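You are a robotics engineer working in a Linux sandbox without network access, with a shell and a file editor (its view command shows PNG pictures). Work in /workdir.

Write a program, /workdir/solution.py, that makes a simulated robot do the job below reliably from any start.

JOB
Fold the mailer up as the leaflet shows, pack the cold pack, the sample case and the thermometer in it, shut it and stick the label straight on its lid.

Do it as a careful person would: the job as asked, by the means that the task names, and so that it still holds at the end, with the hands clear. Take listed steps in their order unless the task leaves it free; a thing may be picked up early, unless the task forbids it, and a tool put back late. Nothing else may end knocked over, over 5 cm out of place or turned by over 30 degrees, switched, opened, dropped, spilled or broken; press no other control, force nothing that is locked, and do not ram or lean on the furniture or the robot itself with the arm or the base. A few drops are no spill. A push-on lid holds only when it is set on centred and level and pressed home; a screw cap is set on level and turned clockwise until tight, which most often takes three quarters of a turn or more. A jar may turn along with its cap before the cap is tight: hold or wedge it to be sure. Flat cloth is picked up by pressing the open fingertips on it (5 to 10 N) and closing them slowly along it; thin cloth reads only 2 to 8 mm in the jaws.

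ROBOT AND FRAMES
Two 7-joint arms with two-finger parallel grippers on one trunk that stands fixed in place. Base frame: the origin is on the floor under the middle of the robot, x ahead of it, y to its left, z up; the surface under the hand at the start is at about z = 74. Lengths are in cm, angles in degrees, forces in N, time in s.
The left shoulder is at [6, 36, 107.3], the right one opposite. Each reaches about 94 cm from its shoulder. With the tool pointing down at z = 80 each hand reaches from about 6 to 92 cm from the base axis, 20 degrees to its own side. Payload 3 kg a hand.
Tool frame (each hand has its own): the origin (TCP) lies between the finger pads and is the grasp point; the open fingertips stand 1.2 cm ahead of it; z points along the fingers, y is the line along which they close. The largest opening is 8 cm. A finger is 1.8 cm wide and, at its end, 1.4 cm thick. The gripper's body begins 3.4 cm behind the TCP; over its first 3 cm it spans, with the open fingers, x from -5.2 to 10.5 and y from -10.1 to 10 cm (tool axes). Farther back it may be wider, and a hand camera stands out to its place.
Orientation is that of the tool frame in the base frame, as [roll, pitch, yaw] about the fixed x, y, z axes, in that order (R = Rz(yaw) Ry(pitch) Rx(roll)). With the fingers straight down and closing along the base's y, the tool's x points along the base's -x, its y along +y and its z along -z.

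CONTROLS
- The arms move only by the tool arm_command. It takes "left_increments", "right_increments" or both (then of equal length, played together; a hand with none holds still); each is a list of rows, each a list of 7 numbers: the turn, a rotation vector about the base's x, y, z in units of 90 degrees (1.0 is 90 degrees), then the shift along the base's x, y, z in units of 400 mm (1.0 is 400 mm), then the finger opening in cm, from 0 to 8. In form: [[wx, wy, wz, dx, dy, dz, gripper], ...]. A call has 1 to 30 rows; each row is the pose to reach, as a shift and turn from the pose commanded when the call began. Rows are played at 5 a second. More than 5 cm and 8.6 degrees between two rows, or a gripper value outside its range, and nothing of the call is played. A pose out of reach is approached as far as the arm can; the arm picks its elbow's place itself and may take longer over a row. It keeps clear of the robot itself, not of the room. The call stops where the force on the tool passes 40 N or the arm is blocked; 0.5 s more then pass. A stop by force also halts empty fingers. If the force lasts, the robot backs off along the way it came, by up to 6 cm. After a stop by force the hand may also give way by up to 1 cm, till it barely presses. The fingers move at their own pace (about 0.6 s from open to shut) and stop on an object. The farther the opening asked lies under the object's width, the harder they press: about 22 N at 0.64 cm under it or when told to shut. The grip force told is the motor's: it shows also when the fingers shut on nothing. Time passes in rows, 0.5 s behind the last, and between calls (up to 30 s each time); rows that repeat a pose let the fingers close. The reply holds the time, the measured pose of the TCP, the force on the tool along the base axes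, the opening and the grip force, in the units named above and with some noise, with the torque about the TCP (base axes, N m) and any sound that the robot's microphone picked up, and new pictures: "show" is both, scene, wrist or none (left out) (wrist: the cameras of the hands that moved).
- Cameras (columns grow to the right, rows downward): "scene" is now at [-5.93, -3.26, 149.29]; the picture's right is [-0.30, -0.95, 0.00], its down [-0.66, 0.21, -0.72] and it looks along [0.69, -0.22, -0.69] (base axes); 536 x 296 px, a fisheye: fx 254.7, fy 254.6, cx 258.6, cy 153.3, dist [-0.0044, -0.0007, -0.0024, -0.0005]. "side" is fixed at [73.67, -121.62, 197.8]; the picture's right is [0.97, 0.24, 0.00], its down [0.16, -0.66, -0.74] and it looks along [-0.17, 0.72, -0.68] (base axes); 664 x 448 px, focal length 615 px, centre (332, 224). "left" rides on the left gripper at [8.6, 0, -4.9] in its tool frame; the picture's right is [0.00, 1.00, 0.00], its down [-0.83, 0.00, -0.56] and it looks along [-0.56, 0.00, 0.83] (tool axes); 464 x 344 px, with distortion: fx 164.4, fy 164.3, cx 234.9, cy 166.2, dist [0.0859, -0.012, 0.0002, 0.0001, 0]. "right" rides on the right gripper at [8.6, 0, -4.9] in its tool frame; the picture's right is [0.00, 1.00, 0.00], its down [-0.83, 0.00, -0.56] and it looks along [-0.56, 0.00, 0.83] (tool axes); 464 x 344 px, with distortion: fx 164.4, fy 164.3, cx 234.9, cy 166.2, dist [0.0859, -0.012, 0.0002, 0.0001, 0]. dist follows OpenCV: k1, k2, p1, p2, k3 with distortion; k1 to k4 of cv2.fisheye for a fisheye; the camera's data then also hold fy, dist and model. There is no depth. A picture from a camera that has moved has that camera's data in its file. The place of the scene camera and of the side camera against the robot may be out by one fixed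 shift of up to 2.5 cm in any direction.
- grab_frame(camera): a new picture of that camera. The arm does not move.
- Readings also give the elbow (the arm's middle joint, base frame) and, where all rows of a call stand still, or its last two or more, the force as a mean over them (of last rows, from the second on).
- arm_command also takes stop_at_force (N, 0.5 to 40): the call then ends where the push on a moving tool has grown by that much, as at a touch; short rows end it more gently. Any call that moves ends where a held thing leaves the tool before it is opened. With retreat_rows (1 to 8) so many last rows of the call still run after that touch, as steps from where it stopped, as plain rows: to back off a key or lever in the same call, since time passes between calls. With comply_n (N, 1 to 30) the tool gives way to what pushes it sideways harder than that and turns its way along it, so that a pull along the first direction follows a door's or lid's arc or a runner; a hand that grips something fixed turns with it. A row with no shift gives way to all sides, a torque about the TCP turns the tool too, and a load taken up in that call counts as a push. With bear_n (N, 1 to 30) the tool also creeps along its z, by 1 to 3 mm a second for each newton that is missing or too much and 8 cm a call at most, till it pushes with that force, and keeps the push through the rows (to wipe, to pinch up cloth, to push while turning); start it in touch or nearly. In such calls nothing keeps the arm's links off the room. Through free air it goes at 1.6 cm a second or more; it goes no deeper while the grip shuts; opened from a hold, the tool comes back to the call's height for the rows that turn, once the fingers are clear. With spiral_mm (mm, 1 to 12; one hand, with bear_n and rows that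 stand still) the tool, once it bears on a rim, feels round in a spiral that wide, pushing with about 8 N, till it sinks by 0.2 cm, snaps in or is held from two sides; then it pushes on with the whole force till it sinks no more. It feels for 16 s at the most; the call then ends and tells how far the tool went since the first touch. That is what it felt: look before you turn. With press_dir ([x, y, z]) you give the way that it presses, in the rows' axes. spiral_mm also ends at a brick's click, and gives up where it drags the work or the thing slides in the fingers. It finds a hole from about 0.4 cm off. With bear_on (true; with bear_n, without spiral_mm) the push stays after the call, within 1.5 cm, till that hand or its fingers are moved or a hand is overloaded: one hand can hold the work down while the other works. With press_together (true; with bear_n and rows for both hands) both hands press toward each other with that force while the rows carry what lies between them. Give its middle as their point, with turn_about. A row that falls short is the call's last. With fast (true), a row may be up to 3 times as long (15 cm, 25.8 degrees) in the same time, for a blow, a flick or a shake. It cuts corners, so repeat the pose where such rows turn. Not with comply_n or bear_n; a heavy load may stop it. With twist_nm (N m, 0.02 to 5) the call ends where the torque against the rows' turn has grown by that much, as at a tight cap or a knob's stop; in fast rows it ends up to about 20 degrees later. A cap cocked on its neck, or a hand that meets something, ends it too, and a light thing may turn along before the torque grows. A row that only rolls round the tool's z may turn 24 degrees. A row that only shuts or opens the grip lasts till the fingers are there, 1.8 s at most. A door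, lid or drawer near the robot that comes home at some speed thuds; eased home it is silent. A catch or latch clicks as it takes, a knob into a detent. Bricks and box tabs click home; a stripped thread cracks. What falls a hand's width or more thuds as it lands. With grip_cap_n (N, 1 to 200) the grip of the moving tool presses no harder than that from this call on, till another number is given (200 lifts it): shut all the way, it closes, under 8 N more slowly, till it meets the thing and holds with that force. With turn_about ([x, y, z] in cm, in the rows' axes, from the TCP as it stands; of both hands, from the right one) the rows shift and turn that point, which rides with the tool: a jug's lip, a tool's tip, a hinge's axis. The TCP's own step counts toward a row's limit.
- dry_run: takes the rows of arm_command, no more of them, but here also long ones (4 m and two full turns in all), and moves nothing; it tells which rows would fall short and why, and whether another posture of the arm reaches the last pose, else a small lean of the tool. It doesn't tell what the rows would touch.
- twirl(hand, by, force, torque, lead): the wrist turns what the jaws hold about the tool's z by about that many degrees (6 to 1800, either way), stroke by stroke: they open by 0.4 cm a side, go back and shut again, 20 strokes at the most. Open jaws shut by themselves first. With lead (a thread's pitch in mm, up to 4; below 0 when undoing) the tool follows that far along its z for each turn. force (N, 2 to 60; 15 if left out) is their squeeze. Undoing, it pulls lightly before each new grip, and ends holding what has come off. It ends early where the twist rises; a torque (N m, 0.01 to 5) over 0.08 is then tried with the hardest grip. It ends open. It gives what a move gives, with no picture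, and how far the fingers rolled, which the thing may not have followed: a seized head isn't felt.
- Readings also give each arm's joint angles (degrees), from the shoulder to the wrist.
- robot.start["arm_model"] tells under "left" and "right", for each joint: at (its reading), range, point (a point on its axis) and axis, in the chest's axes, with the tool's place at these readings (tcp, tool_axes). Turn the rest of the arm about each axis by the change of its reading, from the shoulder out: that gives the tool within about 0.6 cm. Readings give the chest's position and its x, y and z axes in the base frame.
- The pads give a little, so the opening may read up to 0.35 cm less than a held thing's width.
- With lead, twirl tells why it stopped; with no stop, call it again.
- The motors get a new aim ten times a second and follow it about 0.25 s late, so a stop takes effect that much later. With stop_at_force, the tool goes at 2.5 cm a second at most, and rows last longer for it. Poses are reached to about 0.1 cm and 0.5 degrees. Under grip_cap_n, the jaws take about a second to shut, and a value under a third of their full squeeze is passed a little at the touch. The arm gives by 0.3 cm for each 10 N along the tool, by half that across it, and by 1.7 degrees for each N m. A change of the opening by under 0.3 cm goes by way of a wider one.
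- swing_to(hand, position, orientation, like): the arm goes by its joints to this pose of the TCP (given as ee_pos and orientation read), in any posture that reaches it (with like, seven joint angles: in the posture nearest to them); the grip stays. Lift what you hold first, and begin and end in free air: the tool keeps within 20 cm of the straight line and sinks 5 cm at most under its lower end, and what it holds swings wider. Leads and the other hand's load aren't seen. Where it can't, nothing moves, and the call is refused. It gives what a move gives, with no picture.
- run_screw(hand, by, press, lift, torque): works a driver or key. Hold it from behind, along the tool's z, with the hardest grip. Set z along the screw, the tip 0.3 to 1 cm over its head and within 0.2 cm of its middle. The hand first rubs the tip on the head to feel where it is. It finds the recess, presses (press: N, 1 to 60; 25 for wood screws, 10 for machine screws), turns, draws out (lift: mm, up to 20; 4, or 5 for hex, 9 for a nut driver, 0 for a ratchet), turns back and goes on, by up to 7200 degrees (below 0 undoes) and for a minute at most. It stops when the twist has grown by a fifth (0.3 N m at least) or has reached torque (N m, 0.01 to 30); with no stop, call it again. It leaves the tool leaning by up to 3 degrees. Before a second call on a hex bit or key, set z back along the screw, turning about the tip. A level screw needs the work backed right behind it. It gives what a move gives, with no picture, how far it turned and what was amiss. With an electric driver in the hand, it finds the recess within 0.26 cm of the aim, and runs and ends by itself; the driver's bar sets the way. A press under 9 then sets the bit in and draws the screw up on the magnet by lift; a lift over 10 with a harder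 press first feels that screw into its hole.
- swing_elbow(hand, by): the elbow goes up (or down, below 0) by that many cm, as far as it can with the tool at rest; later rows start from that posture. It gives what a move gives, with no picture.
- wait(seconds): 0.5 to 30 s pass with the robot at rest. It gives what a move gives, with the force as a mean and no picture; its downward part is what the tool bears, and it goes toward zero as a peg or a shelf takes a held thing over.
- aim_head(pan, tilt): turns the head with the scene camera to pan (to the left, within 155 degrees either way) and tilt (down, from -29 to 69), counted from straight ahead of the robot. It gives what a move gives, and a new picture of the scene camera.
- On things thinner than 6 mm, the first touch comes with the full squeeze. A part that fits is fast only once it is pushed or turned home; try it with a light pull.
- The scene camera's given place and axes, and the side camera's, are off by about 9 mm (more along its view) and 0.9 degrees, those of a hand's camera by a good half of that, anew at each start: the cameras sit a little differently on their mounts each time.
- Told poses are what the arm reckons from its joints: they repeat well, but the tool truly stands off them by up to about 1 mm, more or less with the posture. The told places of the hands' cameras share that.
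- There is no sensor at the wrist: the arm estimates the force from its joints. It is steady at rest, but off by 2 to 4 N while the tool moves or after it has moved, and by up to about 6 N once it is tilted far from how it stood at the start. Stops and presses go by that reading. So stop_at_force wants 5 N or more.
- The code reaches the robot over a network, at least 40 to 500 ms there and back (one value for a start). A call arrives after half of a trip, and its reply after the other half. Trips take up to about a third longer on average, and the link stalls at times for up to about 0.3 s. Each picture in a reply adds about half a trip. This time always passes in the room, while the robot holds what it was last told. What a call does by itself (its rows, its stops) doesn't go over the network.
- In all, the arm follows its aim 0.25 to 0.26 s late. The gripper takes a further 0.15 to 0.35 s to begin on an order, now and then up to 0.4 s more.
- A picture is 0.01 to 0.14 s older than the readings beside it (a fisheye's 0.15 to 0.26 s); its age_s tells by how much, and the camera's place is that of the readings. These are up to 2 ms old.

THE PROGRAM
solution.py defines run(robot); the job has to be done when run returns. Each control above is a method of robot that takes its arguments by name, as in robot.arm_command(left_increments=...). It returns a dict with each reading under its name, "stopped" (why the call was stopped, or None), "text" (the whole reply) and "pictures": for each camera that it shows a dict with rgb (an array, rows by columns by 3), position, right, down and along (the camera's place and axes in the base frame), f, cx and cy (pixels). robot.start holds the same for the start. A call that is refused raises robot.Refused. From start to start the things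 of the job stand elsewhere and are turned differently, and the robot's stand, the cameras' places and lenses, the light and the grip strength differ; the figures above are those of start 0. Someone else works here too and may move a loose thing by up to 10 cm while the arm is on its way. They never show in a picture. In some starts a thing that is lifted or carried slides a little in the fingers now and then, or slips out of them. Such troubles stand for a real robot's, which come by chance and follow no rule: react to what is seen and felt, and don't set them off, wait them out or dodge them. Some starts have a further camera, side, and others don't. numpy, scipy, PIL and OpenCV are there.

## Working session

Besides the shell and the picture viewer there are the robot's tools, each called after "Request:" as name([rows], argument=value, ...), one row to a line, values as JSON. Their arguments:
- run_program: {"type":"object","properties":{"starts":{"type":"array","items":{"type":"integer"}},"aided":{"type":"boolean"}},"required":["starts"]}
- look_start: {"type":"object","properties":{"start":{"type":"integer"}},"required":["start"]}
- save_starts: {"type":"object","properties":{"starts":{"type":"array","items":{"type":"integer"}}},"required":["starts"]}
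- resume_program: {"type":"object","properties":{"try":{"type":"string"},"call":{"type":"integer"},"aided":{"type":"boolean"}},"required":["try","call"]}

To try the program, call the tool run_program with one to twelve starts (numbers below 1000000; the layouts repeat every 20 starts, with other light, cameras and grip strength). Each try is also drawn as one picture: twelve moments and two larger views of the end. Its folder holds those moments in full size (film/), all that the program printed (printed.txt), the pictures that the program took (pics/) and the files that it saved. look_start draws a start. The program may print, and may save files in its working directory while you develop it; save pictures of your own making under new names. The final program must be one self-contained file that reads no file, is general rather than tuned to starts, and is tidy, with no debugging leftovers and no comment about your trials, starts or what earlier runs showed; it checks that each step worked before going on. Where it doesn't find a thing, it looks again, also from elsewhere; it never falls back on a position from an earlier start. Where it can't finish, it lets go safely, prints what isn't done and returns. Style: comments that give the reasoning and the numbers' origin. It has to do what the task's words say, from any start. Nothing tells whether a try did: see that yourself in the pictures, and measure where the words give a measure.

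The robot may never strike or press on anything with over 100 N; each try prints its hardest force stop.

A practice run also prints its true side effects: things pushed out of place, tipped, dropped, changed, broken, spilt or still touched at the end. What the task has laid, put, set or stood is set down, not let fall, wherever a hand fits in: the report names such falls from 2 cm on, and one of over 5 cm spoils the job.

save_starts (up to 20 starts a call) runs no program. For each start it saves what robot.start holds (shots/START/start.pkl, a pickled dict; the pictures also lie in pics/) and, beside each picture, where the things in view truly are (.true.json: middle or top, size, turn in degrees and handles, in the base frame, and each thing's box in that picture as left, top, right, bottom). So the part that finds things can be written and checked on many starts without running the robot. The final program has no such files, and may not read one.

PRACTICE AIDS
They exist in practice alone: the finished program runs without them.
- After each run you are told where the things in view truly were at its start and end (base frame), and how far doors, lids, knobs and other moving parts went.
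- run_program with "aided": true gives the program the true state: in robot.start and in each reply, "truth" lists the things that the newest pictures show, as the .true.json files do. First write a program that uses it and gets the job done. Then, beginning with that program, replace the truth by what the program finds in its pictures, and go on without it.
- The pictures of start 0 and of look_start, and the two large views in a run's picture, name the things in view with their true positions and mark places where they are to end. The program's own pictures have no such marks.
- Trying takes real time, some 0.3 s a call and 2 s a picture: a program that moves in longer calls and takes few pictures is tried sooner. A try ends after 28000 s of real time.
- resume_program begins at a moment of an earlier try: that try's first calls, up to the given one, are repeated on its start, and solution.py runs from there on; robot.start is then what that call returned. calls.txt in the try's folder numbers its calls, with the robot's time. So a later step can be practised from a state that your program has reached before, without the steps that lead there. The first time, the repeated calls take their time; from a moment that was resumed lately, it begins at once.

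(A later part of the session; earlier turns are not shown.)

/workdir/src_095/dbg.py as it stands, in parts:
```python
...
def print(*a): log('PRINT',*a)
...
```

```bash
cd /workdir && cat src/p4_scene.py && cat src/p5_poses.py | head -60
```

```text
# ------------------------------------------------------------------------------- what is where

GRID = np.stack(np.meshgrid(np.arange(10., 95), np.arange(-60., 65), TABLE_Z, indexing='ij'), -1)[:, :, 0]
GRID_X, GRID_Y = GRID[..., 0], GRID[..., 1]
PATCH = GRID[:17, :17] - GRID[8, 8] * [1, 1, 0]   # a piece of grid round the origin that holds any item
LID_SHADOW = rect(-12, 12, 6.4, 14)    # behind the box, the table looks as dark as the thermometer
WORK_PLACE = np.array([48, -3, -90])   # both arms reach the mailer well here, with its front to them

# What the card and the hands sweep in each step (mailer's frame), from their sizes and poses.
FLAPS = [rect(-23.5, 23.5, -6.4, 6.4), rect(-16, 16, -9, 17)]
FLAT = [rect(-23.5, 23.5, -6.4, 6.4), rect(-16, 16, -12.7, 23), rect(-9, 9, 23, 31)]
ROOM = {'front wall': [rect(-4, 4, -20.5, 0)],
        'back wall': FLAT + [rect(-23.5, 23.5, 0, 14)],
        'left flap': FLAPS + [rect(-43, 0, -8, 4)],
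        'right ears': FLAPS + [rect(0, 29, -17, 0), rect(0, 32, 0, 20)],
        'left roll': FLAPS + [rect(-42, 27, -6, 6)],
        'right flap': [rect(0, 30, -13, 17), rect(0, 36, -9, 5)],
        'box': [rect(-47, 14, -8, 17)]}


def from_above(views, material, height=0):
    """A material's mean rating at each centimetre of a level plane."""
    total, count = 0, 0.1
    for view in views:
        pixels = view.project(GRID + height * Z)
        total = total + sample(view.rating[material] * view.clear, pixels)
        count = count + sample(view.clear, pixels)
    return total / count


def peak(image, width):
    """Where a grid's mean over a square of this width stands out most, and that mean."""
    mean, surround = (cv2.blur(image.astype(np.float32), (k, k)).ravel() for k in (width, width + 10))
    best = np.argmax(mean - surround / 2)
    return GRID.reshape(-1, 3)[best] * [1, 1, 0], mean[best]


def distance_to(points, frame, rects):
    """How far each point lies outside some rectangles, seen from above; below 0 inside one."""
    local, rects = frame.local(points)[..., None, :2], np.array(rects)
    outside = np.maximum(rects[:, 0] - local, local - rects[:, 2])
    return (np.linalg.norm(np.maximum(outside, 0), axis=-1) + np.minimum(outside.max(-1), 0)).min(-1)


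def footprint(size):
    return [block_shape(size)[0][:4, :2]]


def apart(a, b, period=360):
    """How much two frames differ; 5 degrees count as 1 cm."""
    return np.linalg.norm(a.origin - b.origin) + abs(wrap(a.yaw - b.yaw, period)) / 5


def facing(yaw):
    """The mailer's yaw, counted so that a half turn takes its front round by the left."""
    return wrap(yaw + 130) - 130


def best_matches(inside, round_it, rects):
    """Where rectangles cover most of one rating and have least of another round them, for each 60 degrees."""
    matches = []
    for yaw in range(-90, 90, 10):
        gap = distance_to(PATCH, Frame(0, 0, yaw), rects)
        core, ring = ramp(gap, 0.5, -0.5), ramp(abs(gap - 1.5), 1, 0)
        score = cv2.filter2D(inside, -1, core / core.sum()) - cv2.filter2D(round_it, -1, ring / ring.sum())
        matches.append((score.max(), *GRID.reshape(-1, 3)[score.argmax(), :2], yaw))
    return [Frame(*max(matches[k:k + 6])[1:]) for k in (0, 6, 12)]


def fit_block(view, material, size, frame, reach=0):
    """The frame of a block that lies within reach of where it is expected, and how well it fits."""
    shape, place, z = block_shape(size), frame.place(), frame.origin[2]
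    if reach:
        place = search(view, material, shape, around(place, reach, 2, range(-90, 90, 30)), z, 1)
    # From close by, rounded edges lie several pixels inside the block's outline.
    scale = np.clip(view.focal[0] / view.depth(frame.origin) / 7, 1, 3)
    place, share = fit_outline([view], material, lambda place: [view.pixels(shape, Frame(*place, z))],
                               place, np.array([1, 1, 20]), np.round(scale * np.array([6, 6, 4, 3])))
    return Frame(*place, z), share


class Scene:
    """What the pictures have shown of the table and the things on it."""

    def __init__(self, rig):
        self.rig = rig
        self.edge = self.leaflet = None   # x of the table's front edge and of the leaflet's foot
        self.wall = self.leaflet_end = None   # y of the room's wall and of the leaflet's left end
        self.box = self.label = None
        self.folds = {name: 0.0 for name in PANELS if name != 'floor'}
        self.locked = {}                  # the folds that the tabs hold at a known angle
        self.items = {}                   # those that still lie on the table
        self.fallen = set()               # those that have left the fingers, and may stand on an edge

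    def find_blank(self, hand):
        """Finds the flat blank, if need be from another place; returns the pictures of it."""
        for x, y in ((48, 10), (56, 2), (44, 20)):
            overview = self.rig.look_at(hand, BASE.point([x, -y * SIGN[hand], 0]), 180, 30, 48)
            views = self.balance_colours(overview) and self.calibrate(overview)
            if views:
                return views
        raise Failed('the flat mailer is not clearly in sight')

    def balance_colours(self, view):
        """Takes the green table top, within the arms' reach, as a camera's measure for all colours."""
        tints = sample(view.tints(), view.project(GRID))[(abs(GRID_X - 52) < 13) & (abs(GRID_Y) < 40)]
        green = (abs(tints[:, 0] + 0.085) < 0.165) & (tints[:, 1] > -0.1)   # card is redder, the floor bluer
        if green.any():
            self.rig.cast[view.hand] = np.median(tints[green], 0)
            view.set_cast(self.rig.cast[view.hand])
        return green.any()

    def calibrate(self, overview):
        """Seen from four sides, the blank gives both its place and how the camera sits on its mount."""
        rig, hand, blank = self.rig, overview.hand, mailer_shape({})
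        place = search(overview, 'card', blank, around([45, 0, 0], 15, 5, range(0, 360, 20)))
        views = [overview] + [rig.look_at(hand, Frame(*place).point(6 * Y), 180 + SIGN[hand] * turn, pitch, 35)
                              for turn, pitch in ((-40, 10), (90, 15), (160, 5))]
        rig.home(hand)

        def draw(values):
            for view in views:
                view.set_mount(values[3:])
            return [view.pixels(blank, Frame(*values[:3])) for view in views]
        spread = np.array([3, 3, 5, 0.5, 0.5, 0.5, 0.6, 0.6, 0.6])   # the mount's is in the task's text
        values, share = fit_outline(views, 'card', draw, np.r_[place, np.zeros(6)], spread, (12, 9, 6, 4, 3))
        if share < 0.8:   # one of the four pictures disagrees
            return []
        self.box, rig.mount[hand] = Frame(*values[:3]), values[3:]
        return views

    def survey(self):
        """Finds the things, and the bounds of the free table top: its edge, the wall and the leaflet."""
        for hand in HANDS:
            self.rig.home(hand)
        views = self.find_blank('right') + self.find_blank('left')
        views.append(self.rig.look_at('left', BASE.point([46, 30, 0]), 180, 30, 42))
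        top = (from_above(views, 'table') > 0.5).astype(np.uint8)
        top = cv2.morphologyEx(top, cv2.MORPH_OPEN, np.ones((5, 5))) > 0
        self.edge = np.quantile(np.where(top, GRID_X, 99).min(0)[top.any(0)], 0.3) - 0.5
        self.wall = np.median(np.where(top, GRID_Y, -99).max(1)[top.any(1)]) + 0.5
        paper = (from_above(views, 'item') > 0.4) & (GRID_X > self.edge + 40)
        self.leaflet = np.quantile(np.where(paper, GRID_X, 99).min(0)[abs(GRID_Y[0]) < 13], 0.3) - 0.5
        past_foot = (abs(GRID_X - self.leaflet - 4) < 2) & (GRID_Y > 0)
        self.leaflet_end = np.where(top & past_foot, GRID_Y, self.wall).min()
        for name in ITEMS:
            if not self.spot_item(name, views[-1]):
                self.find_item(name)
        self.find_label(views)
        for hand in HANDS:
            self.rig.home(hand)

    def table_top(self, margin):
        """The grid's part that is this far from the table's edge, the wall and the leaflet."""
        beside = (GRID_Y > self.leaflet_end + margin) & (GRID_X < self.leaflet + 12 - margin)
        return ((GRID_X > self.edge + margin) & (GRID_Y < self.wall - margin)
                & (beside | (GRID_X < self.leaflet - margin)))

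    def fit_item(self, name, size, view, where):
        """Likely frames of an item, each with the share of its outline that fits and its colour's rating."""
        own, any_item = (from_above([view], kind, size[2] - 0.5) * where for kind in (name, 'item'))
        own *= (self.room_for(name) > 0) * ramp(distance_to(GRID, self.box, [FLOOR]), -3, 5)   # walls cast shade
        for guess in filter(None, best_matches(own, any_item, footprint(size)) + [self.items.get(name)]):
            frame, share = fit_block(view, 'item', size, guess)
            inside = ramp(distance_to(GRID, frame, footprint(size)), 0, -0.5)
            yield frame, share, np.average(own, weights=inside + 1e-9)

    def spot_item(self, name, view, where=True):
        """Tells whether a picture shows an item on some part of the table, and notes its place."""
        where &= self.table_top(0.5) & (GRID_Y > self.box.origin[1] - 14)
        where &= distance_to(GRID, self.box, [FLOOR, LID_SHADOW]) > 0
        sizes = [ITEMS[name]] + [ITEMS[name][::-1]] * (name in self.fallen)
        frame, share, colour = max((fit for size in sizes for fit in self.fit_item(name, size, view, where)),
                                   key=lambda fit: fit[1] + fit[2])
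        unmoved = name in self.items and apart(frame, self.items[name], 180) < 1.5
        found = share > 0.6 and (colour > 0.3 or unmoved)   # glare may hide its colour
        if found:
            self.items[name] = frame
        return found

    def room_for(self, name, points=GRID):
        """How far each point is from the other items."""
        return np.min([distance_to(points, frame, footprint(ITEMS[other]))
                       for other, frame in self.items.items() if other != name] or [99], 0)

    def find_item(self, name):
        """Looks for an item from one place after another: glare or the fingers may hide it."""
        for x, y in ((46, 30), (60, 38), (44, 16), (64, 22), (46, 0)):
            view = self.rig.look_at('left', BASE.point([x, y, 0]), 180, 30, 38)
            if self.spot_item(name, view):
                for other in sorted(set(self.items) - {name}):   # one may have come into the fingers' way
                    self.spot_item(other, view)
                if y < 25:   # going down from here, the hand would meet the raised lid
                    self.rig.home('left')
                return
        raise Failed(f'the {name} is not in sight')

    def find_label(self, views):
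        """The label is the white patch over the dark feeder; its free end points away from that."""
        feeder = from_above(views, 'feeder') * (GRID_X > self.edge + 2) * (abs(GRID_Y + 32) < 20)
        place, _ = peak(feeder, 11)
        near = np.hypot(GRID_X - place[0], GRID_Y - place[1]) < 13
        place, _ = peak(from_above(views, 'paper', LABEL_Z - TABLE_Z) * near, 7)
        self.label = Frame(*place, LABEL_Z)
        view = self.see_label()
        turned = Frame(*self.label.place() + [0, 0, 180], LABEL_Z)
        self.label = max(self.label, turned, key=lambda frame: view.cover('feeder', [slab(FEEDER, 0)], frame))

    def see_label(self):
        """Measures the label on its feeder; glare can hide white paper, so it tries from three sides."""
        for azimuth, pitch, distance in ((180, 30, 24), (225, 15, 28), (150, 10, 32)):
            view = self.rig.look_at('right', self.label.origin, azimuth, pitch, distance)
            frame, share = fit_block(view, 'paper', LABEL, self.label, 4)
            if share > 0.7:
                self.label = frame
                return view
        raise Failed('the label is not in sight on its feeder')

    def fit_box(self, view, place, unsure):
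        """Fits the mailer's place and all its folds; the unsure ones may be far off."""
        folds = {**self.folds, **self.locked}
        unsure = [name for name in unsure if name not in self.locked]
        for name in unsure:
            folds[name] += max(range(-120, 21, 10), key=lambda by: view.cover(
                'card', mailer_shape({**folds, name: folds[name] + by}), Frame(*place)) - 0.3 * abs(by)
                if folds[name] + by > -10 else -np.inf)

        def draw(values):
            return [view.pixels(mailer_shape(dict(zip(folds, values[3:]))), Frame(*values[:3]))]
        spread = np.array([1, 1, 3] + [10 if name in unsure else 3 for name in folds])
        return fit_outline([view], 'card', draw, [*place, *folds.values()], spread)

    def see_box(self, view, *unsure):
        """Tells whether a picture shows the mailer, and notes its place and folds. A true fit passes 0.9."""
        fits = [self.fit_box(view, self.box.place(), unsure)]
        if fits[0][1] < 0.92:   # someone may have moved it, or creases may have sprung back
            moved = search(view, 'card', mailer_shape(self.folds), around(self.box.place(), 10, 5, (-25, 0, 25)))
            creased = [name for name in self.folds if name in unsure or self.folds[name] > 20]
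            fits += [self.fit_box(view, *guess) for guess in
                     ((moved, unsure), (self.box.place(), 2 * creased), (moved, 2 * creased))]
        best = max(share for _, share in fits)
        if best > 0.85:   # the earlier fits assume less, so they go first if they are about as good
            values = next(values for values, share in fits if share > best - 0.02)
            self.box, self.folds = Frame(*values[:3]), dict(zip(self.folds, values[3:]))
        return best > 0.85

    def crowding(self, place, rects):
        """By how much the rectangles would come nearer than 1.5 cm to what stands on the table."""
        frame = Frame(*place)
        corners = frame.point(slab(np.concatenate(rects), 0))
        gaps = [distance_to(self.label.point(slab(rim(FEEDER), 0)), frame, rects).min(),
                self.leaflet - corners[:, 0].max(), self.wall - corners[:, 1].max(),
                frame.point(3 * Y)[0] - self.edge - 10]   # its weight stays well on the table
        return np.maximum(0, 1.5 - np.array(gaps)).sum()

    def roomy(self, place, rects, reach):
        return min(around(place, reach, 1, [0]),
                   key=lambda near: 20 * self.crowding(near, rects) + np.linalg.norm((near - place) * [2, 1, 0]))

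    def way(self, start, step):
        """Places that lead the mailer to one with room for a step; none if it has room already."""
        start = np.r_[start[:2], facing(start[2])]
        goal = self.roomy(WORK_PLACE, ROOM[step], 22)
        if self.crowding(start, ROOM[step]) < 0.5 and np.all(abs(start - goal) < [4, 5, 5]):
            return []
        places = [start]
        for left in range(int(np.max(abs(goal - start) / [3, 3, 8])) + 1, 1, -1):
            places.append(self.roomy(places[-1] + (goal - places[-1]) / left,
                                     FLAT if step == 'back wall' else FLAPS, 6 * (step != 'box')))
        return places[1:] + [goal]


# ------------------------------------------------------------------ where the hands meet the card
# Fingertips and card grip each other too well to slide, so each pose follows one spot of a panel
# round its crease. The hands' turns and leans keep their wide bodies off the lid and each other.

def front_pose(box, u, angle, grip=0, height=3.55):
    """Pinching the front wall; near an end the hand leans outward, to make room for the other one."""
    return box.pose([u, -HALF_DEPTH - height * cosd(angle), CARD / 2 + height * sind(angle)],
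                    rot(X, 90 - angle) @ mirrored('right' if u > 0 else 'left', 0, 0, 1.5 * abs(u) - 2.5), grip)


def side_pose(box, hand, grip=0, back=0):
    """Pinching a locked side wall, ahead of where the lid's wing comes down."""
    R = axes(-90, -90, 10)
    return box.pose([9.97 * SIGN[hand], -3.6, 4.4] - back * R[:, 2], R, grip)


# (wall, is it upright): the opening, then rows of the ear's angle and the hand's axes there.
# Opened wide, one finger pushes while the hand's body stays away from the lid.
EAR_HANDS = {
    ('front', False): (0, [(0, -20, -27, 27), (40, -20, -17, 24), (90, -20, 0, 16), (130, -20, 0, 12)]),
    ('back', False): (8, [(0, -47, -33, 30), (40, -66, -32, 27), (90, -100, -22, 22), (130, -102, -50, 13),
                          (170, -102, -70, 15)]),
    ('front', True): (8, [(40, -70, -10, 14), (90, -75, 0, 12), (130, -85, 20, 10), (170, -85, 50, 12)]),
    ('back', True): (8, [(40, -56, -38, 24), (90, -68, -50, 26), (130, -80, -68, 25), (170, -102, -78, 24)])}


def ear_pose(box, hand, wall, slope, angle, gap=0, out=0, up=0):
    """A finger behind an ear, 4.6 cm from its crease, on a wall that stands at this slope."""
    s, end, upright = SIGN[hand], 1 if wall == 'back' else -1, slope > 80
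    grip, table = EAR_HANDS[wall, upright]
    angles, *columns = zip(*table)
    R = mirrored(hand, *(np.interp(angle, angles, column) for column in columns))
    height = 3.55
    if wall == 'back' and not upright:   # that wall leans far back, and gives way to the push
        slope -= np.interp(angle, [110, 170], [0, 9])
        height = np.interp(angle, [0, 40, 90], [4.7, 3.9, 3.5])
    inward = np.array([0, -end * sind(slope), cosd(slope)])
    normal, along = inward * cosd(angle) - s * X * sind(angle), s * X * cosd(angle) + inward * sind(angle)
    half = FINGER / 2 if grip else FINGER
    stand_off = (slab(rect(-HALF_WIDTH, HALF_WIDTH, -half, half), -1.7) @ R.T @ normal).max()
    crease = [(10 + out) * s, end * (HALF_DEPTH + height * cosd(slope)), CARD / 2 + up + height * sind(slope)]
    finger = crease + 4.6 * along - (stand_off + CARD / 2 + gap) * normal
    return box.pose(finger - s * (grip / 2 + FINGER - half) * R[:, 1], R, grip)


def both_ears_pose(box, hand, slope, up=0):
    """A fingertip on the cut corner of each of two ears that are folded in by about 70 degrees."""
    inward, height = 4.75 * sind(68), 5.25
    return box.pose([12 * SIGN[hand], height * cosd(slope) + inward * (1 - sind(slope)),
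                     CARD / 2 + height * sind(slope) + inward * cosd(slope) + up],
                    mirrored(hand, -14, 0, 30), 1.2)


def flap_point(outer, inner, along):
    """(u, z) on the outside of a side's inner wall, with its two walls at these slopes."""
    crease = [10.3, CARD / 2] + 6.33 * unit(outer) + 0.67 * unit((outer + inner) / 2)
    return crease + along * unit(inner) + CARD / 2 * unit(inner - 90)
```

```bash
cd /workdir && ls runs | tail -5; ls runs/095*; cat dev/tr.sh; cat dev/sum.sh; cat dev/lg.sh; cat dev/fin.sh
```

```text
095_start126
095_start128
095_start132
095_start136
095_start138
runs/095_start105:
calls.txt
fail181_side.png
fail182_scene.png
fail183_left.png
fail184_right.png
fail203_side.png
fail204_scene.png
fail205_left.png
fail206_right.png
fail221_side.png
fail222_scene.png
fail223_left.png
fail224_right.png
fail239_side.png
fail240_scene.png
fail241_left.png
fail242_right.png
fail257_side.png
fail258_scene.png
fail259_left.png
fail260_right.png
film
film.png
k001.pkl
k002.pkl
k003.pkl
k004.pkl
k005.pkl
k006.pkl
k007.pkl
k008.pkl
k009.pkl
k010.pkl
k011.pkl
k012.pkl
k013.pkl
k014.pkl
k015.pkl
k016.pkl
k017.pkl
k018.pkl
k019.pkl
k020.pkl
k021.pkl
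k022.pkl
k023.pkl
k024.pkl
k025.pkl
k026.pkl
k027.pkl
k028.pkl
k029.pkl
k030.pkl
k031.pkl
k032.pkl
log.txt
moves.pkl
pics
printed.txt
solution.py
state1_32.pkl
state2_86.pkl
state3_132.pkl
state3_195.pkl
state3_213.pkl
state3_231.pkl
state3_249.pkl
trace.txt

runs/095_start107:
calls.txt
fail42_side.png
fail43_scene.png
fail44_left.png
fail45_right.png
film
film.png
k001.pkl
k002.pkl
k003.pkl
k004.pkl
k005.pkl
k006.pkl
k007.pkl
k008.pkl
k009.pkl
k010.pkl
k011.pkl
k012.pkl
k013.pkl
k014.pkl
k015.pkl
k016.pkl
k017.pkl
k018.pkl
k019.pkl
k020.pkl
k021.pkl
k022.pkl
k023.pkl
k024.pkl
k025.pkl
k026.pkl
k027.pkl
k028.pkl
k029.pkl
k030.pkl
k031.pkl
k032.pkl
k033.pkl
k034.pkl
k035.pkl
k036.pkl
k037.pkl
k038.pkl
k039.pkl
k040.pkl
k041.pkl
k042.pkl
k043.pkl
k044.pkl
k045.pkl
k046.pkl
k047.pkl
k048.pkl
k049.pkl
k050.pkl
k051.pkl
k052.pkl
k053.pkl
k054.pkl
k055.pkl
k056.pkl
k057.pkl
k058.pkl
k059.pkl
k060.pkl
k061.pkl
k062.pkl
k063.pkl
k064.pkl
k065.pkl
k066.pkl
k067.pkl
k068.pkl
k069.pkl
k070.pkl
k071.pkl
k072.pkl
k073.pkl
k074.pkl
k075.pkl
k076.pkl
k077.pkl
k078.pkl
k079.pkl
k080.pkl
k081.pkl
k082.pkl
k083.pkl
k084.pkl
k085.pkl
k086.pkl
k087.pkl
k088.pkl
k089.pkl
k090.pkl
k091.pkl
k092.pkl
k093.pkl
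k094.pkl
k095.pkl
log.txt
moves.pkl
pics
printed.txt
solution.py
state10_391.pkl
state11_404.pkl
state12_438.pkl
state13_493.pkl
state14_530.pkl
state15_548.pkl
state16_560.pkl
state17_583.pkl
state18_611.pkl
state19_637.pkl
state1_32.pkl
state1_53.pkl
state20_672.pkl
state2_68.pkl
state3_136.pkl
state4_194.pkl
state5_226.pkl
state6_236.pkl
state7_302.pkl
state8_351.pkl
state9_361.pkl
trace.txt

runs/095_start120:
calls.txt
film
film.png
k001.pkl
k002.pkl
k003.pkl
k004.pkl
k005.pkl
k006.pkl
k007.pkl
k008.pkl
k009.pkl
k010.pkl
k011.pkl
k012.pkl
k013.pkl
k014.pkl
k015.pkl
k016.pkl
k017.pkl
k018.pkl
k019.pkl
k020.pkl
k021.pkl
k022.pkl
k023.pkl
k024.pkl
k025.pkl
k026.pkl
k027.pkl
k028.pkl
k029.pkl
k030.pkl
k031.pkl
k032.pkl
k033.pkl
k034.pkl
k035.pkl
k036.pkl
k037.pkl
k038.pkl
k039.pkl
k040.pkl
k041.pkl
k042.pkl
k043.pkl
k044.pkl
k045.pkl
k046.pkl
k047.pkl
k048.pkl
k049.pkl
k050.pkl
k051.pkl
k052.pkl
k053.pkl
k054.pkl
k055.pkl
k056.pkl
k057.pkl
k058.pkl
k059.pkl
k060.pkl
k061.pkl
k062.pkl
k063.pkl
k064.pkl
k065.pkl
k066.pkl
k067.pkl
k068.pkl
k069.pkl
k070.pkl
k071.pkl
k072.pkl
k073.pkl
k074.pkl
k075.pkl
k076.pkl
k077.pkl
k078.pkl
k079.pkl
k080.pkl
k081.pkl
k082.pkl
k083.pkl
k084.pkl
k085.pkl
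k086.pkl
k087.pkl
k088.pkl
k089.pkl
k090.pkl
log.txt
moves.pkl
pics
printed.txt
solution.py
state10_400.pkl
state11_414.pkl
state12_442.pkl
state13_478.pkl
state14_503.pkl
state15_521.pkl
state16_533.pkl
state17_556.pkl
state18_584.pkl
state19_610.pkl
state1_32.pkl
state20_645.pkl
state2_47.pkl
state3_95.pkl
state4_180.pkl
state5_212.pkl
state6_223.pkl
state7_297.pkl
state8_360.pkl
state9_370.pkl
trace.txt

runs/095_start121:
calls.txt
film
film.png
k001.pkl
k002.pkl
k003.pkl
k004.pkl
k005.pkl
k006.pkl
k007.pkl
k008.pkl
k009.pkl
k010.pkl
k011.pkl
k012.pkl
k013.pkl
k014.pkl
k015.pkl
k016.pkl
k017.pkl
k018.pkl
k019.pkl
k020.pkl
k021.pkl
k022.pkl
k023.pkl
k024.pkl
k025.pkl
k026.pkl
k027.pkl
k028.pkl
k029.pkl
k030.pkl
k031.pkl
k032.pkl
k033.pkl
k034.pkl
k035.pkl
k036.pkl
k037.pkl
k038.pkl
k039.pkl
k040.pkl
k041.pkl
k042.pkl
k043.pkl
k044.pkl
k045.pkl
k046.pkl
k047.pkl
k048.pkl
k049.pkl
k050.pkl
k051.pkl
k052.pkl
k053.pkl
k054.pkl
k055.pkl
k056.pkl
k057.pkl
k058.pkl
k059.pkl
k060.pkl
k061.pkl
k062.pkl
k063.pkl
k064.pkl
k065.pkl
k066.pkl
k067.pkl
k068.pkl
k069.pkl
k070.pkl
k071.pkl
k072.pkl
k073.pkl
k074.pkl
k075.pkl
k076.pkl
k077.pkl
k078.pkl
k079.pkl
k080.pkl
k081.pkl
k082.pkl
k083.pkl
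k084.pkl
k085.pkl
k086.pkl
k087.pkl
k088.pkl
k089.pkl
k090.pkl
k091.pkl
log.txt
moves.pkl
pics
printed.txt
solution.py
state10_341.pkl
state11_352.pkl
state12_380.pkl
state13_407.pkl
state14_443.pkl
state15_461.pkl
state16_473.pkl
state17_496.pkl
state18_524.pkl
state19_550.pkl
state1_36.pkl
state20_584.pkl
state2_51.pkl
state3_99.pkl
state4_154.pkl
state5_186.pkl
state6_197.pkl
state7_268.pkl
state8_299.pkl
state9_309.pkl
trace.txt

runs/095_start124:
calls.txt
film
film.png
k001.pkl
k002.pkl
k003.pkl
k004.pkl
k005.pkl
k006.pkl
k007.pkl
k008.pkl
k009.pkl
k010.pkl
k011.pkl
k012.pkl
k013.pkl
k014.pkl
k015.pkl
k016.pkl
k017.pkl
k018.pkl
k019.pkl
k020.pkl
k021.pkl
k022.pkl
k023.pkl
k024.pkl
k025.pkl
k026.pkl
k027.pkl
k028.pkl
k029.pkl
k030.pkl
k031.pkl
k032.pkl
k033.pkl
k034.pkl
k035.pkl
k036.pkl
k037.pkl
k038.pkl
k039.pkl
k040.pkl
k041.pkl
k042.pkl
k043.pkl
k044.pkl
k045.pkl
k046.pkl
k047.pkl
k048.pkl
k049.pkl
k050.pkl
k051.pkl
k052.pkl
k053.pkl
k054.pkl
k055.pkl
k056.pkl
k057.pkl
k058.pkl
k059.pkl
k060.pkl
k061.pkl
k062.pkl
k063.pkl
k064.pkl
k065.pkl
k066.pkl
k067.pkl
k068.pkl
k069.pkl
k070.pkl
k071.pkl
k072.pkl
k073.pkl
k074.pkl
k075.pkl
k076.pkl
k077.pkl
k078.pkl
k079.pkl
k080.pkl
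k081.pkl
k082.pkl
k083.pkl
k084.pkl
k085.pkl
k086.pkl
k087.pkl
k088.pkl
k089.pkl
k090.pkl
k091.pkl
log.txt
moves.pkl
pics
printed.txt
solution.py
state10_376.pkl
state11_381.pkl
state12_421.pkl
state13_458.pkl
state14_483.pkl
state15_501.pkl
state16_513.pkl
state17_536.pkl
state18_565.pkl
state19_591.pkl
state1_36.pkl
state20_625.pkl
state2_51.pkl
state3_131.pkl
state4_186.pkl
state5_218.pkl
state6_229.pkl
state7_306.pkl
state8_341.pkl
state9_351.pkl
trace.txt

runs/095_start126:
calls.txt
film
film.png
k001.pkl
k002.pkl
k003.pkl
k004.pkl
k005.pkl
k006.pkl
k007.pkl
k008.pkl
k009.pkl
k010.pkl
k011.pkl
k012.pkl
k013.pkl
k014.pkl
k015.pkl
k016.pkl
k017.pkl
k018.pkl
k019.pkl
k020.pkl
k021.pkl
k022.pkl
k023.pkl
k024.pkl
k025.pkl
k026.pkl
k027.pkl
k028.pkl
k029.pkl
k030.pkl
k031.pkl
k032.pkl
k033.pkl
k034.pkl
k035.pkl
k036.pkl
k037.pkl
k038.pkl
k039.pkl
k040.pkl
k041.pkl
k042.pkl
k043.pkl
k044.pkl
k045.pkl
k046.pkl
k047.pkl
k048.pkl
k049.pkl
k050.pkl
k051.pkl
k052.pkl
k053.pkl
k054.pkl
k055.pkl
k056.pkl
k057.pkl
k058.pkl
k059.pkl
k060.pkl
k061.pkl
k062.pkl
k063.pkl
k064.pkl
k065.pkl
k066.pkl
k067.pkl
k068.pkl
k069.pkl
k070.pkl
k071.pkl
k072.pkl
k073.pkl
k074.pkl
k075.pkl
k076.pkl
k077.pkl
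k078.pkl
k079.pkl
k080.pkl
k081.pkl
k082.pkl
k083.pkl
k084.pkl
k085.pkl
k086.pkl
k087.pkl
log.txt
moves.pkl
pics
printed.txt
solution.py
state10_368.pkl
state11_379.pkl
state12_408.pkl
state13_433.pkl
state14_458.pkl
state15_476.pkl
state16_488.pkl
state17_511.pkl
state18_539.pkl
state19_565.pkl
state1_32.pkl
state20_599.pkl
state2_47.pkl
state3_111.pkl
state4_166.pkl
state5_197.pkl
state6_208.pkl
state7_284.pkl
state8_329.pkl
state9_339.pkl
trace.txt

runs/095_start128:
calls.txt
fail486_side.png
fail487_scene.png
fail488_left.png
fail489_right.png
film
film.png
k001.pkl
k002.pkl
k003.pkl
k004.pkl
k005.pkl
k006.pkl
k007.pkl
k008.pkl
k009.pkl
k010.pkl
k011.pkl
k012.pkl
k013.pkl
k014.pkl
k015.pkl
k016.pkl
k017.pkl
k018.pkl
k019.pkl
k020.pkl
k021.pkl
k022.pkl
k023.pkl
k024.pkl
k025.pkl
k026.pkl
k027.pkl
k028.pkl
k029.pkl
k030.pkl
k031.pkl
k032.pkl
k033.pkl
k034.pkl
k035.pkl
k036.pkl
k037.pkl
k038.pkl
k039.pkl
k040.pkl
k041.pkl
k042.pkl
k043.pkl
k044.pkl
k045.pkl
k046.pkl
k047.pkl
k048.pkl
k049.pkl
k050.pkl
k051.pkl
k052.pkl
k053.pkl
k054.pkl
k055.pkl
k056.pkl
k057.pkl
k058.pkl
k059.pkl
k060.pkl
k061.pkl
k062.pkl
k063.pkl
k064.pkl
k065.pkl
k066.pkl
k067.pkl
k068.pkl
k069.pkl
k070.pkl
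k071.pkl
k072.pkl
k073.pkl
k074.pkl
k075.pkl
k076.pkl
k077.pkl
k078.pkl
k079.pkl
k080.pkl
k081.pkl
k082.pkl
k083.pkl
k084.pkl
k085.pkl
k086.pkl
k087.pkl
k088.pkl
k089.pkl
k090.pkl
k091.pkl
k092.pkl
k093.pkl
k094.pkl
k095.pkl
k096.pkl
k097.pkl
k098.pkl
k099.pkl
k100.pkl
k101.pkl
log.txt
moves.pkl
pics
printed.txt
solution.py
state10_429.pkl
state11_440.pkl
state12_468.pkl
state12_497.pkl
state13_527.pkl
state14_578.pkl
state15_596.pkl
state16_608.pkl
state17_631.pkl
state18_659.pkl
state19_685.pkl
state1_32.pkl
state20_719.pkl
state2_70.pkl
state3_160.pkl
state4_224.pkl
state5_255.pkl
state6_266.pkl
state7_346.pkl
state8_391.pkl
state9_401.pkl
trace.txt

runs/095_start132:
calls.txt
fail144_side.png
fail145_scene.png
fail146_left.png
fail147_right.png
fail167_side.png
fail168_scene.png
fail169_left.png
fail170_right.png
fail186_side.png
fail187_scene.png
fail188_left.png
fail189_right.png
fail205_side.png
fail206_scene.png
fail207_left.png
fail208_right.png
fail224_side.png
fail225_scene.png
fail226_left.png
fail227_right.png
film
film.png
k001.pkl
k002.pkl
k003.pkl
k004.pkl
k005.pkl
k006.pkl
k007.pkl
k008.pkl
k009.pkl
k010.pkl
k011.pkl
k012.pkl
k013.pkl
k014.pkl
k015.pkl
k016.pkl
k017.pkl
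k018.pkl
k019.pkl
k020.pkl
k021.pkl
k022.pkl
k023.pkl
k024.pkl
k025.pkl
k026.pkl
k027.pkl
k028.pkl
k029.pkl
log.txt
moves.pkl
pics
printed.txt
solution.py
state1_32.pkl
state2_47.pkl
state3_100.pkl
state3_158.pkl
state3_177.pkl
state3_196.pkl
state3_215.pkl
trace.txt

runs/095_start136:
calls.txt
fail410_side.png
fail411_scene.png
fail412_left.png
fail413_right.png
film
film.png
k001.pkl
k002.pkl
k003.pkl
k004.pkl
k005.pkl
k006.pkl
k007.pkl
k008.pkl
k009.pkl
k010.pkl
k011.pkl
k012.pkl
k013.pkl
k014.pkl
k015.pkl
k016.pkl
k017.pkl
k018.pkl
k019.pkl
k020.pkl
k021.pkl
k022.pkl
k023.pkl
k024.pkl
k025.pkl
k026.pkl
k027.pkl
k028.pkl
k029.pkl
k030.pkl
k031.pkl
k032.pkl
k033.pkl
k034.pkl
k035.pkl
k036.pkl
k037.pkl
k038.pkl
k039.pkl
k040.pkl
k041.pkl
k042.pkl
k043.pkl
k044.pkl
k045.pkl
k046.pkl
k047.pkl
k048.pkl
k049.pkl
k050.pkl
k051.pkl
k052.pkl
k053.pkl
k054.pkl
k055.pkl
k056.pkl
k057.pkl
k058.pkl
k059.pkl
k060.pkl
k061.pkl
k062.pkl
k063.pkl
k064.pkl
k065.pkl
k066.pkl
k067.pkl
k068.pkl
k069.pkl
k070.pkl
k071.pkl
k072.pkl
k073.pkl
k074.pkl
k075.pkl
k076.pkl
k077.pkl
k078.pkl
k079.pkl
k080.pkl
k081.pkl
k082.pkl
k083.pkl
k084.pkl
k085.pkl
k086.pkl
k087.pkl
k088.pkl
k089.pkl
k090.pkl
k091.pkl
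k092.pkl
k093.pkl
log.txt
moves.pkl
pics
printed.txt
solution.py
state10_358.pkl
state11_373.pkl
state12_402.pkl
state12_421.pkl
state13_459.pkl
state14_484.pkl
state15_502.pkl
state16_514.pkl
state17_537.pkl
state18_565.pkl
state19_591.pkl
state1_32.pkl
state20_625.pkl
state2_57.pkl
state3_101.pkl
state4_158.pkl
state5_190.pkl
state6_201.pkl
state7_276.pkl
state8_326.pkl
state9_336.pkl
trace.txt

runs/095_start138:
calls.txt
film
film.png
k001.pkl
k002.pkl
k003.pkl
k004.pkl
k005.pkl
k006.pkl
k007.pkl
k008.pkl
k009.pkl
k010.pkl
k011.pkl
k012.pkl
k013.pkl
k014.pkl
k015.pkl
k016.pkl
k017.pkl
k018.pkl
k019.pkl
k020.pkl
k021.pkl
k022.pkl
k023.pkl
k024.pkl
k025.pkl
k026.pkl
k027.pkl
k028.pkl
k029.pkl
k030.pkl
k031.pkl
k032.pkl
k033.pkl
k034.pkl
k035.pkl
k036.pkl
k037.pkl
k038.pkl
k039.pkl
k040.pkl
k041.pkl
k042.pkl
k043.pkl
k044.pkl
k045.pkl
k046.pkl
k047.pkl
k048.pkl
k049.pkl
k050.pkl
k051.pkl
k052.pkl
k053.pkl
k054.pkl
k055.pkl
k056.pkl
k057.pkl
k058.pkl
k059.pkl
k060.pkl
k061.pkl
k062.pkl
k063.pkl
k064.pkl
k065.pkl
k066.pkl
k067.pkl
k068.pkl
k069.pkl
k070.pkl
k071.pkl
k072.pkl
k073.pkl
k074.pkl
k075.pkl
k076.pkl
k077.pkl
k078.pkl
k079.pkl
k080.pkl
k081.pkl
k082.pkl
k083.pkl
k084.pkl
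k085.pkl
k086.pkl
k087.pkl
k088.pkl
k089.pkl
k090.pkl
log.txt
moves.pkl
pics
printed.txt
solution.py
state10_362.pkl
state11_377.pkl
state12_418.pkl
state13_443.pkl
state14_479.pkl
state15_497.pkl
state16_509.pkl
state17_532.pkl
state18_560.pkl
state19_586.pkl
state1_32.pkl
state20_620.pkl
state2_47.pkl
state3_94.pkl
state4_152.pkl
state5_184.pkl
state6_194.pkl
state7_270.pkl
state8_324.pkl
state9_334.pkl
trace.txt
#!/bin/bash
# tr.sh start from to [q]: trace lines of newest call's run for that start
cd /workdir; d=$(ls -d runs/*_start$1* | tail -1); awk -v a=$2 -v b=$3 '$1>=a && $1<=b' $d/trace.txt | sed -E 's/[a-z_]+:([0-9]+) /@\1 /g' | { if [ -z "$4" ]; then sed -E 's/ q[-0-9,]+//g'; else cat; fi; }
#!/bin/bash
# failures of the newest call, briefly
cd /workdir; n=${R:-$(ls runs | tail -1 | cut -d_ -f1)}; for d in runs/${n}_*; do echo "## $d: $(grep '^==' $d/log.txt | tail -1)"; grep -vE '^  k|^  table|^==|click, click|^PRINT A try|^  fit|^  inspect' $d/log.txt | sed -E 's/ (move|together|travel|f|call|_answer):[0-9]+//g; s/\(the readings are from after the stop\)//; s/; the commanded pose is now the measured one//' | cut -c1-${W:-190} | head -${H:-10}; done; date +%T
#!/bin/bash
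# lg.sh [grep -v pattern]: logs of the newest call
cd /workdir; n=$(ls runs | tail -1 | cut -d_ -f1); for d in runs/${n}_*; do echo "## $d"; grep -vE "${1:-^$}" $d/log.txt | cut -c1-${W:-210}; done; date +%T
#!/bin/bash
cd /workdir/src; cat p[0-8]*.py > ../solution.py; python3 -c "compile(open('/workdir/solution.py').read(),'s','exec')" && md5sum ../solution.py
```

```bash
cd /workdir && dev/tr.sh 105 160 181 | cut -c1-260; echo; dev/tr.sh 132 125 144 | cut -c1-260; cat src/dbg.py | head -110
```

```text
160 @1384 l:60.68,7.04,75.81 f-2,-2,8 o0.0 r:34.96,-0.44,79.03 f-1,-1,0 o0.28
161 @1384 l:60.68,7.06,75.78 f1,-1,11 o0.0 r:34.96,-0.43,79.03 f0,-1,1 o0.28
162 @1385 l:60.88,7.18,75.79 f6,-2,12 o0.0 r:43.74,-0.48,91.13 f-6,-2,3 o0.28
163 @1385 l:60.87,7.18,75.79 f6,-2,12 o0.0 r:44.81,-0.48,91.41 f-4,-1,3 o0.28
164 @1385 l:60.87,7.18,75.80 f7,-1,10 o0.0 r:44.83,-0.48,91.42 f-4,-1,2 o0.28
165 @1385 l:60.87,7.18,75.80 f7,-0,10 o0.0 r:44.84,-0.48,91.42 f-3,-1,1 o0.28
166 @1385 l:60.86,7.18,75.80 f7,1,9 o0.0 r:44.85,-0.47,91.42 f-3,0,2 o0.28
167 @1385 l:60.86,7.17,75.80 f7,1,9 o0.0 r:44.90,-0.45,91.41 f-3,-1,2 o0.28
168 @1385 l:60.84,7.16,75.79 f6,0,9 o0.0 r:44.89,-0.46,91.40 f-3,-1,2 o0.28
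169 @1385 l:60.83,7.16,75.79 f6,-0,8 o0.0 r:47.13,-0.45,91.78 f-2,-1,3 o0.28
170 @1385 l:60.83,7.16,75.80 f7,0,8 o0.0 r:47.12,-0.45,91.78 f-2,-1,3 o0.28
171 @1385 l:60.80,7.15,75.78 f6,2,8 o0.0 r:47.12,-0.45,91.78 f-2,-0,2 o0.28
172 @1385 l:60.80,7.14,75.78 f6,1,8 o0.0 r:47.12,-0.46,91.78 f-2,-0,2 o0.28
173 @1385 l:60.80,7.14,75.78 f6,0,8 o0.0 r:49.30,-0.45,91.77 f-3,-2,5 o0.28
174 @1385 l:60.79,7.14,75.78 f5,1,9 o0.0 r:49.34,-0.45,91.76 f-3,-1,4 o0.28
175 @1385 l:60.79,7.14,75.78 f4,2,10 o0.0 r:50.61,-0.47,91.63 f-4,-0,4 o0.28
176 @1386 l:61.66,8.06,79.07 f1,1,-1 o0.0 r:50.65,-0.47,91.62 f-3,-1,4 o0.28
177 @1386 l:61.66,8.02,79.05 f2,0,-1 o0.0 r:50.64,-0.47,91.62 f-3,-1,4 o0.28
178 @1386 l:61.64,7.96,79.05 f2,-1,-1 o0.0 r:50.65,-0.47,91.62 f-3,-1,4 o0.28
179 @1386 l:62.99,28.19,90.22 f0,0,-0 o0.0 r:50.65,-0.47,91.62 f-3,-2,5 o0.28
180 @1387 l:62.98,28.18,90.23 f1,-0,1 o0.0 r:60.15,-0.53,87.34 f0,1,9 o0.28
181 @1388 l:62.99,28.20,90.21 f-0,0,-0 o0.0 r:35.02,-0.45,79.04 f-0,-0,2 o0.28

125 @1384 l:60.66,3.99,75.92 f0,0,3 o0.0 r:35.02,-3.48,78.96 f-1,1,-0 o0.26
126 @1384 l:60.66,4.00,75.83 f0,2,8 o0.0 r:35.02,-3.48,78.96 f-1,1,-0 o0.26
127 @1384 l:60.66,4.01,75.80 f-0,2,10 o0.0 r:35.02,-3.47,78.97 f-1,2,-1 o0.26
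128 @1385 l:60.95,4.13,75.82 f6,1,6 o0.0 r:44.79,-3.37,91.48 f-5,2,2 o0.26
129 @1385 l:60.93,4.12,75.82 f6,2,8 o0.0 r:44.80,-3.40,91.48 f-4,2,2 o0.26
130 @1385 l:60.92,4.11,75.82 f5,2,6 o0.0 r:44.80,-3.41,91.47 f-4,1,2 o0.26
131 @1385 l:60.91,4.10,75.82 f5,2,6 o0.0 r:44.81,-3.42,91.46 f-3,1,1 o0.26
132 @1385 l:60.91,4.10,75.82 f4,2,7 o0.0 r:47.01,-3.41,91.78 f-4,-0,2 o0.26
133 @1385 l:60.90,4.09,75.82 f4,2,5 o0.0 r:47.04,-3.43,91.77 f-2,1,-0 o0.26
134 @1385 l:60.90,4.09,75.82 f3,2,8 o0.0 r:47.05,-3.43,91.76 f-3,0,0 o0.26
135 @1385 l:60.85,4.09,75.81 f3,1,7 o0.0 r:47.05,-3.44,91.76 f-3,1,-0 o0.26
136 @1385 l:60.84,4.08,75.80 f4,-1,6 o0.0 r:47.08,-3.47,91.75 f-3,-1,-0 o0.26
137 @1385 l:60.84,4.08,75.81 f3,-2,6 o0.0 r:47.08,-3.47,91.75 f-3,-0,1 o0.26
138 @1385 l:60.84,4.08,75.80 f3,-1,6 o0.0 r:50.49,-3.40,91.59 f-5,2,4 o0.26
139 @1386 l:62.11,11.80,82.85 f1,0,-0 o0.0 r:50.55,-3.47,91.61 f-3,-3,4 o0.26
140 @1386 l:62.13,11.75,82.81 f0,3,-0 o0.0 r:50.55,-3.48,91.61 f-3,-1,4 o0.26
141 @1386 l:62.14,11.73,82.77 f-0,2,-1 o0.0 r:50.56,-3.48,91.61 f-4,-1,4 o0.26
142 @1386 l:62.97,25.26,90.22 f-1,2,-0 o0.0 r:50.56,-3.49,91.61 f-2,-1,5 o0.26
143 @1387 l:62.96,25.21,90.22 f3,2,-0 o0.0 r:60.05,-3.50,87.32 f-2,0,6 o0.26
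144 @1388 l:62.99,25.22,90.20 f0,0,-2 o0.0 r:34.95,-3.51,78.96 f-4,1,2 o0.26


# ---- development only ----
import pickle, traceback, builtins, time, base64
def log(*a):
    with open('log.txt','a') as f: f.write(' '.join(map(str,a))+'\n')
def print(*a): log('PRINT',*a)
def fm(a,n=1): return ','.join(f'{x:.{n}f}' for x in np.ravel(a))
TRUTH={}; NEW={}; COUNT=[0,0]; JOB=[]
def short(n): return ''.join(w[0] for w in n.split()).upper()
def tname(n):
    w=n.split()[-1]
    return 'mailer '+{'front':'front wall','back':'back wall','tuck':'tuck flap'}.get(n, n.replace('outer','outer wall').replace('inner','inner wall').replace('top','wall top').replace('wing','lid wing'))
class Spy:
    def __init__(s,r):
        s.r=r; s.start=dict(r.start); s.Refused=r.Refused; s.note(r.start)
        s.start.setdefault('arm_model',AM)
    def note(s,r):
        if r.get('truth'):
            NEW.clear(); NEW.update({t['name']:t for t in r['truth']}); TRUTH.update(NEW)
    def __getattr__(s,n):
        def f(**k):
            COUNT[1]+=1
            r=getattr(s.r,n)(**k); s.note(r)
            if n!='grab_frame':
                with open('moves.pkl','ab') as f: pickle.dump((n,k,{a:b for a,b in r.items() if a not in('pictures','truth')}),f)
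                extra=[l for l in r['text'].split('\n') if not l.startswith(('clock','left_','right_','chest','head pan','left joints allow','right joints allow','stops so far','hardest press')) and 'as was asked' not in l]
                fr=[f for f in traceback.extract_stack() if f.name in vars(Packer) or f.name in vars(Labeller) or f.name in vars(Folder) or f.name in vars(Scene)]
                at=' '.join(f'{f.name}:{f.lineno}' for f in fr[-2:])
                if extra: log('   TEXT',COUNT[1],at,' | '.join(extra)[:170])
                if r['left_elbow'][1]>41.5: log('   ELBOW',COUNT[1],at,fm(r['left_elbow'],0))
                F=[np.linalg.norm(r[h+'_contact_force']) for h in HANDS]
                with open('trace.txt','a') as f: f.write(f"{COUNT[1]} {at} "+' '.join(f"{h[0]}:{fm(r[h+'_ee_pos'],2)} f{fm(r[h+'_contact_force'],0)} o{r[h+'_opening']} q{fm(np.array(r[h+'_joint angles'])[2:],0)}" for h in HANDS)+'\n')
            return r
        return f
_init=Rig.__init__
Rig.__init__=lambda s,r:_init(s,Spy(r))
def state(j): return {**{k:(v.place().tolist()+[v.origin[2]] if isinstance(v,Frame) else v) for k,v in vars(j).items() if k not in('rig','items','picked_at')},'items':{n:f.place() for n,f in j.items.items()},'mount':j.rig.mount,'cast':j.rig.cast,'aim':{h:tuple(p) for h,p in j.rig.aim.items()},'count':list(COUNT)}
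_sinit=Folder.__init__
def sinit(s,rig):
    _sinit(s,rig); JOB.append(s)
    if RESUME:
        d=pickle.loads(base64.b64decode(RESUME)); COUNT[:]=d.pop('count')
        rig.mount,rig.cast=d.pop('mount'),d.pop('cast'); rig.aim={h:Pose(*p) for h,p in d.pop('aim').items()}
        s.items={n:Frame(*p) for n,p in d.pop('items').items()}; s.box=Frame(*d.pop('box')); s.label=Frame(*d.pop('label')); vars(s).update(d)
Folder.__init__=sinit
_look=Rig.look
def look(s,hand):
    NEW.clear(); v=_look(s,hand); COUNT[0]+=1
    r=dict(s.reading); r.update(truth=list(NEW.values()),mount=s.mount,cast=s.cast,hand=hand,state=state(JOB[0]),pictures={hand:r['pictures'][hand]})
    pickle.dump(r,open(f'k{COUNT[0]:03d}.pkl','wb'))
    return v
Rig.look=look
def err(F,n,period=360):
    if n not in NEW: return fm(F.place())
    t=NEW[n]; return fm(F.place(),0)+' err '+fm([*(F.origin[:2]-t['centre'][:2]),wrap(F.yaw-t['yaw'],period)])
_fit=Scene.fit_box; SH=[0]
def fit(s,*a):
    r=_fit(s,*a); SH[0]=max(SH[0],r[1]); return r
Scene.fit_box=fit
_see=Scene.see_box; LAST={}
def see(s,view,*unsure):
    SH[0]=0; ok=_see(s,view,*unsure); out=[]
    for n,a in s.folds.items():
        t=NEW.get(tname(n),{}).get('now')
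        if n in unsure or (t is not None and (abs(t-LAST.get(n,0))>4)): out.append(f'{short(n)}={a:.0f}'+('' if t is None else f'/{t:.0f}')); LAST[n]=t or 0
    log(f'  k{COUNT[0]}{view.hand[0]} {SH[0]:.2f}',err(s.box,'mailer'),*out); return ok
Scene.see_box=see
_fb=fit_block
def fit_block(view,m,*a):
    F,sh=_fb(view,m,*a); log(f'  k{COUNT[0]} {m} {sh:.2f}',err(F,'label' if m=='paper' else [n for n in ITEMS if ITEMS[n][1]==a[0][1]][0],180)); return F,sh
_ins=Labeller.inspect
def ins(s,h):
    r=_ins(s,h); log('  inspect',fm(r),NEW.get('label',{}).get('centre'),NEW.get('label',{}).get('yaw'),'hold',fm(s.hold)); return r
Labeller.inspect=ins
_fo=fit_outline
def fit_outline(v,m,*a):
    r=_fo(v,m,*a)
    if len(r[0])==4: log('  fit',fm(r[0]),round(r[1],2))
    return r
_steps=steps
def steps(job):
    def wrapped(i,name,step):
        def f(*a):
            log(f'== {i} {name} call {COUNT[1]} t={job.rig.reading["clock"]:.0f}')
            if i: pickle.dump(state(job),open(f'state{i}_{COUNT[1]}.pkl','wb'))
            try: step(*a)
            except Exception as e:
                log('FAIL',repr(e)[:200],*[f'{f.name}:{f.lineno}' for f in traceback.extract_tb(e.__traceback__)[1:]])
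                for c in ('side','scene','left','right'):
                    try: cv2.imwrite(f'fail{COUNT[1]}_{c}.png',job.rig.robot.grab_frame(camera=c)['pictures'][c]['rgb'][:,:,::-1])
                    except Exception: pass
                log('  truth',*[f"{short(n)[1:]}={t['now']:.0f}" for n,t in sorted(TRUTH.items()) if abs(t.get('now',0))>2],TRUTH.get('mailer',{}).get('centre'),TRUTH.get('mailer',{}).get('yaw'))
                raise
            if not i: log('  table',job.edge,job.leaflet,job.wall,job.leaflet_end,'label',fm(job.label.place()),'mount',fm(job.rig.mount['left']),fm(job.rig.mount['right']))
        return f
    return [(n,wrapped(i,n,s),*a) for i,(n,s,*a) in enumerate(_steps(job))][FIRST:LAST_STEP+1]
def peek(tag,cams=('side','scene'),pat=''):
    r=JOB[0].rig.robot; seen={}
    for c in cams:
        try: cv2.imwrite(f'peek{COUNT[1]}_{c}.png',r.grab_frame(camera=c)['pictures'][c]['rgb'][:,:,::-1]); seen.update(NEW)
        except Exception: pass
    log('  peek',COUNT[1],tag,*[f"{short(n)[1:]}={t['now']:.1f}" for n,t in sorted(seen.items()) if abs(t.get('now',0))>2 and pat in n],seen.get('mailer',{}).get('centre'))
```

```bash
cd /workdir && python3 - <<'E'
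from PIL import Image
fs=['runs/095_start105/fail181_side.png','runs/095_start105/fail182_scene.png','runs/095_start105/fail184_right.png','runs/095_start132/fail144_side.png','runs/095_start132/fail145_scene.png','runs/095_start132/fail147_right.png']
W=Image.new('RGB',(1500,760))
for i,f in enumerate(fs):
    im=Image.open(f).convert('RGB'); print(im.size)
    im=im.resize((500,380)); W.paste(im,(i%3*500,i//3*380))
W.save('pics/m.png')
E
```

```text
(664, 448)
(536, 296)
(464, 344)
(664, 448)
(536, 296)
(464, 344)
```

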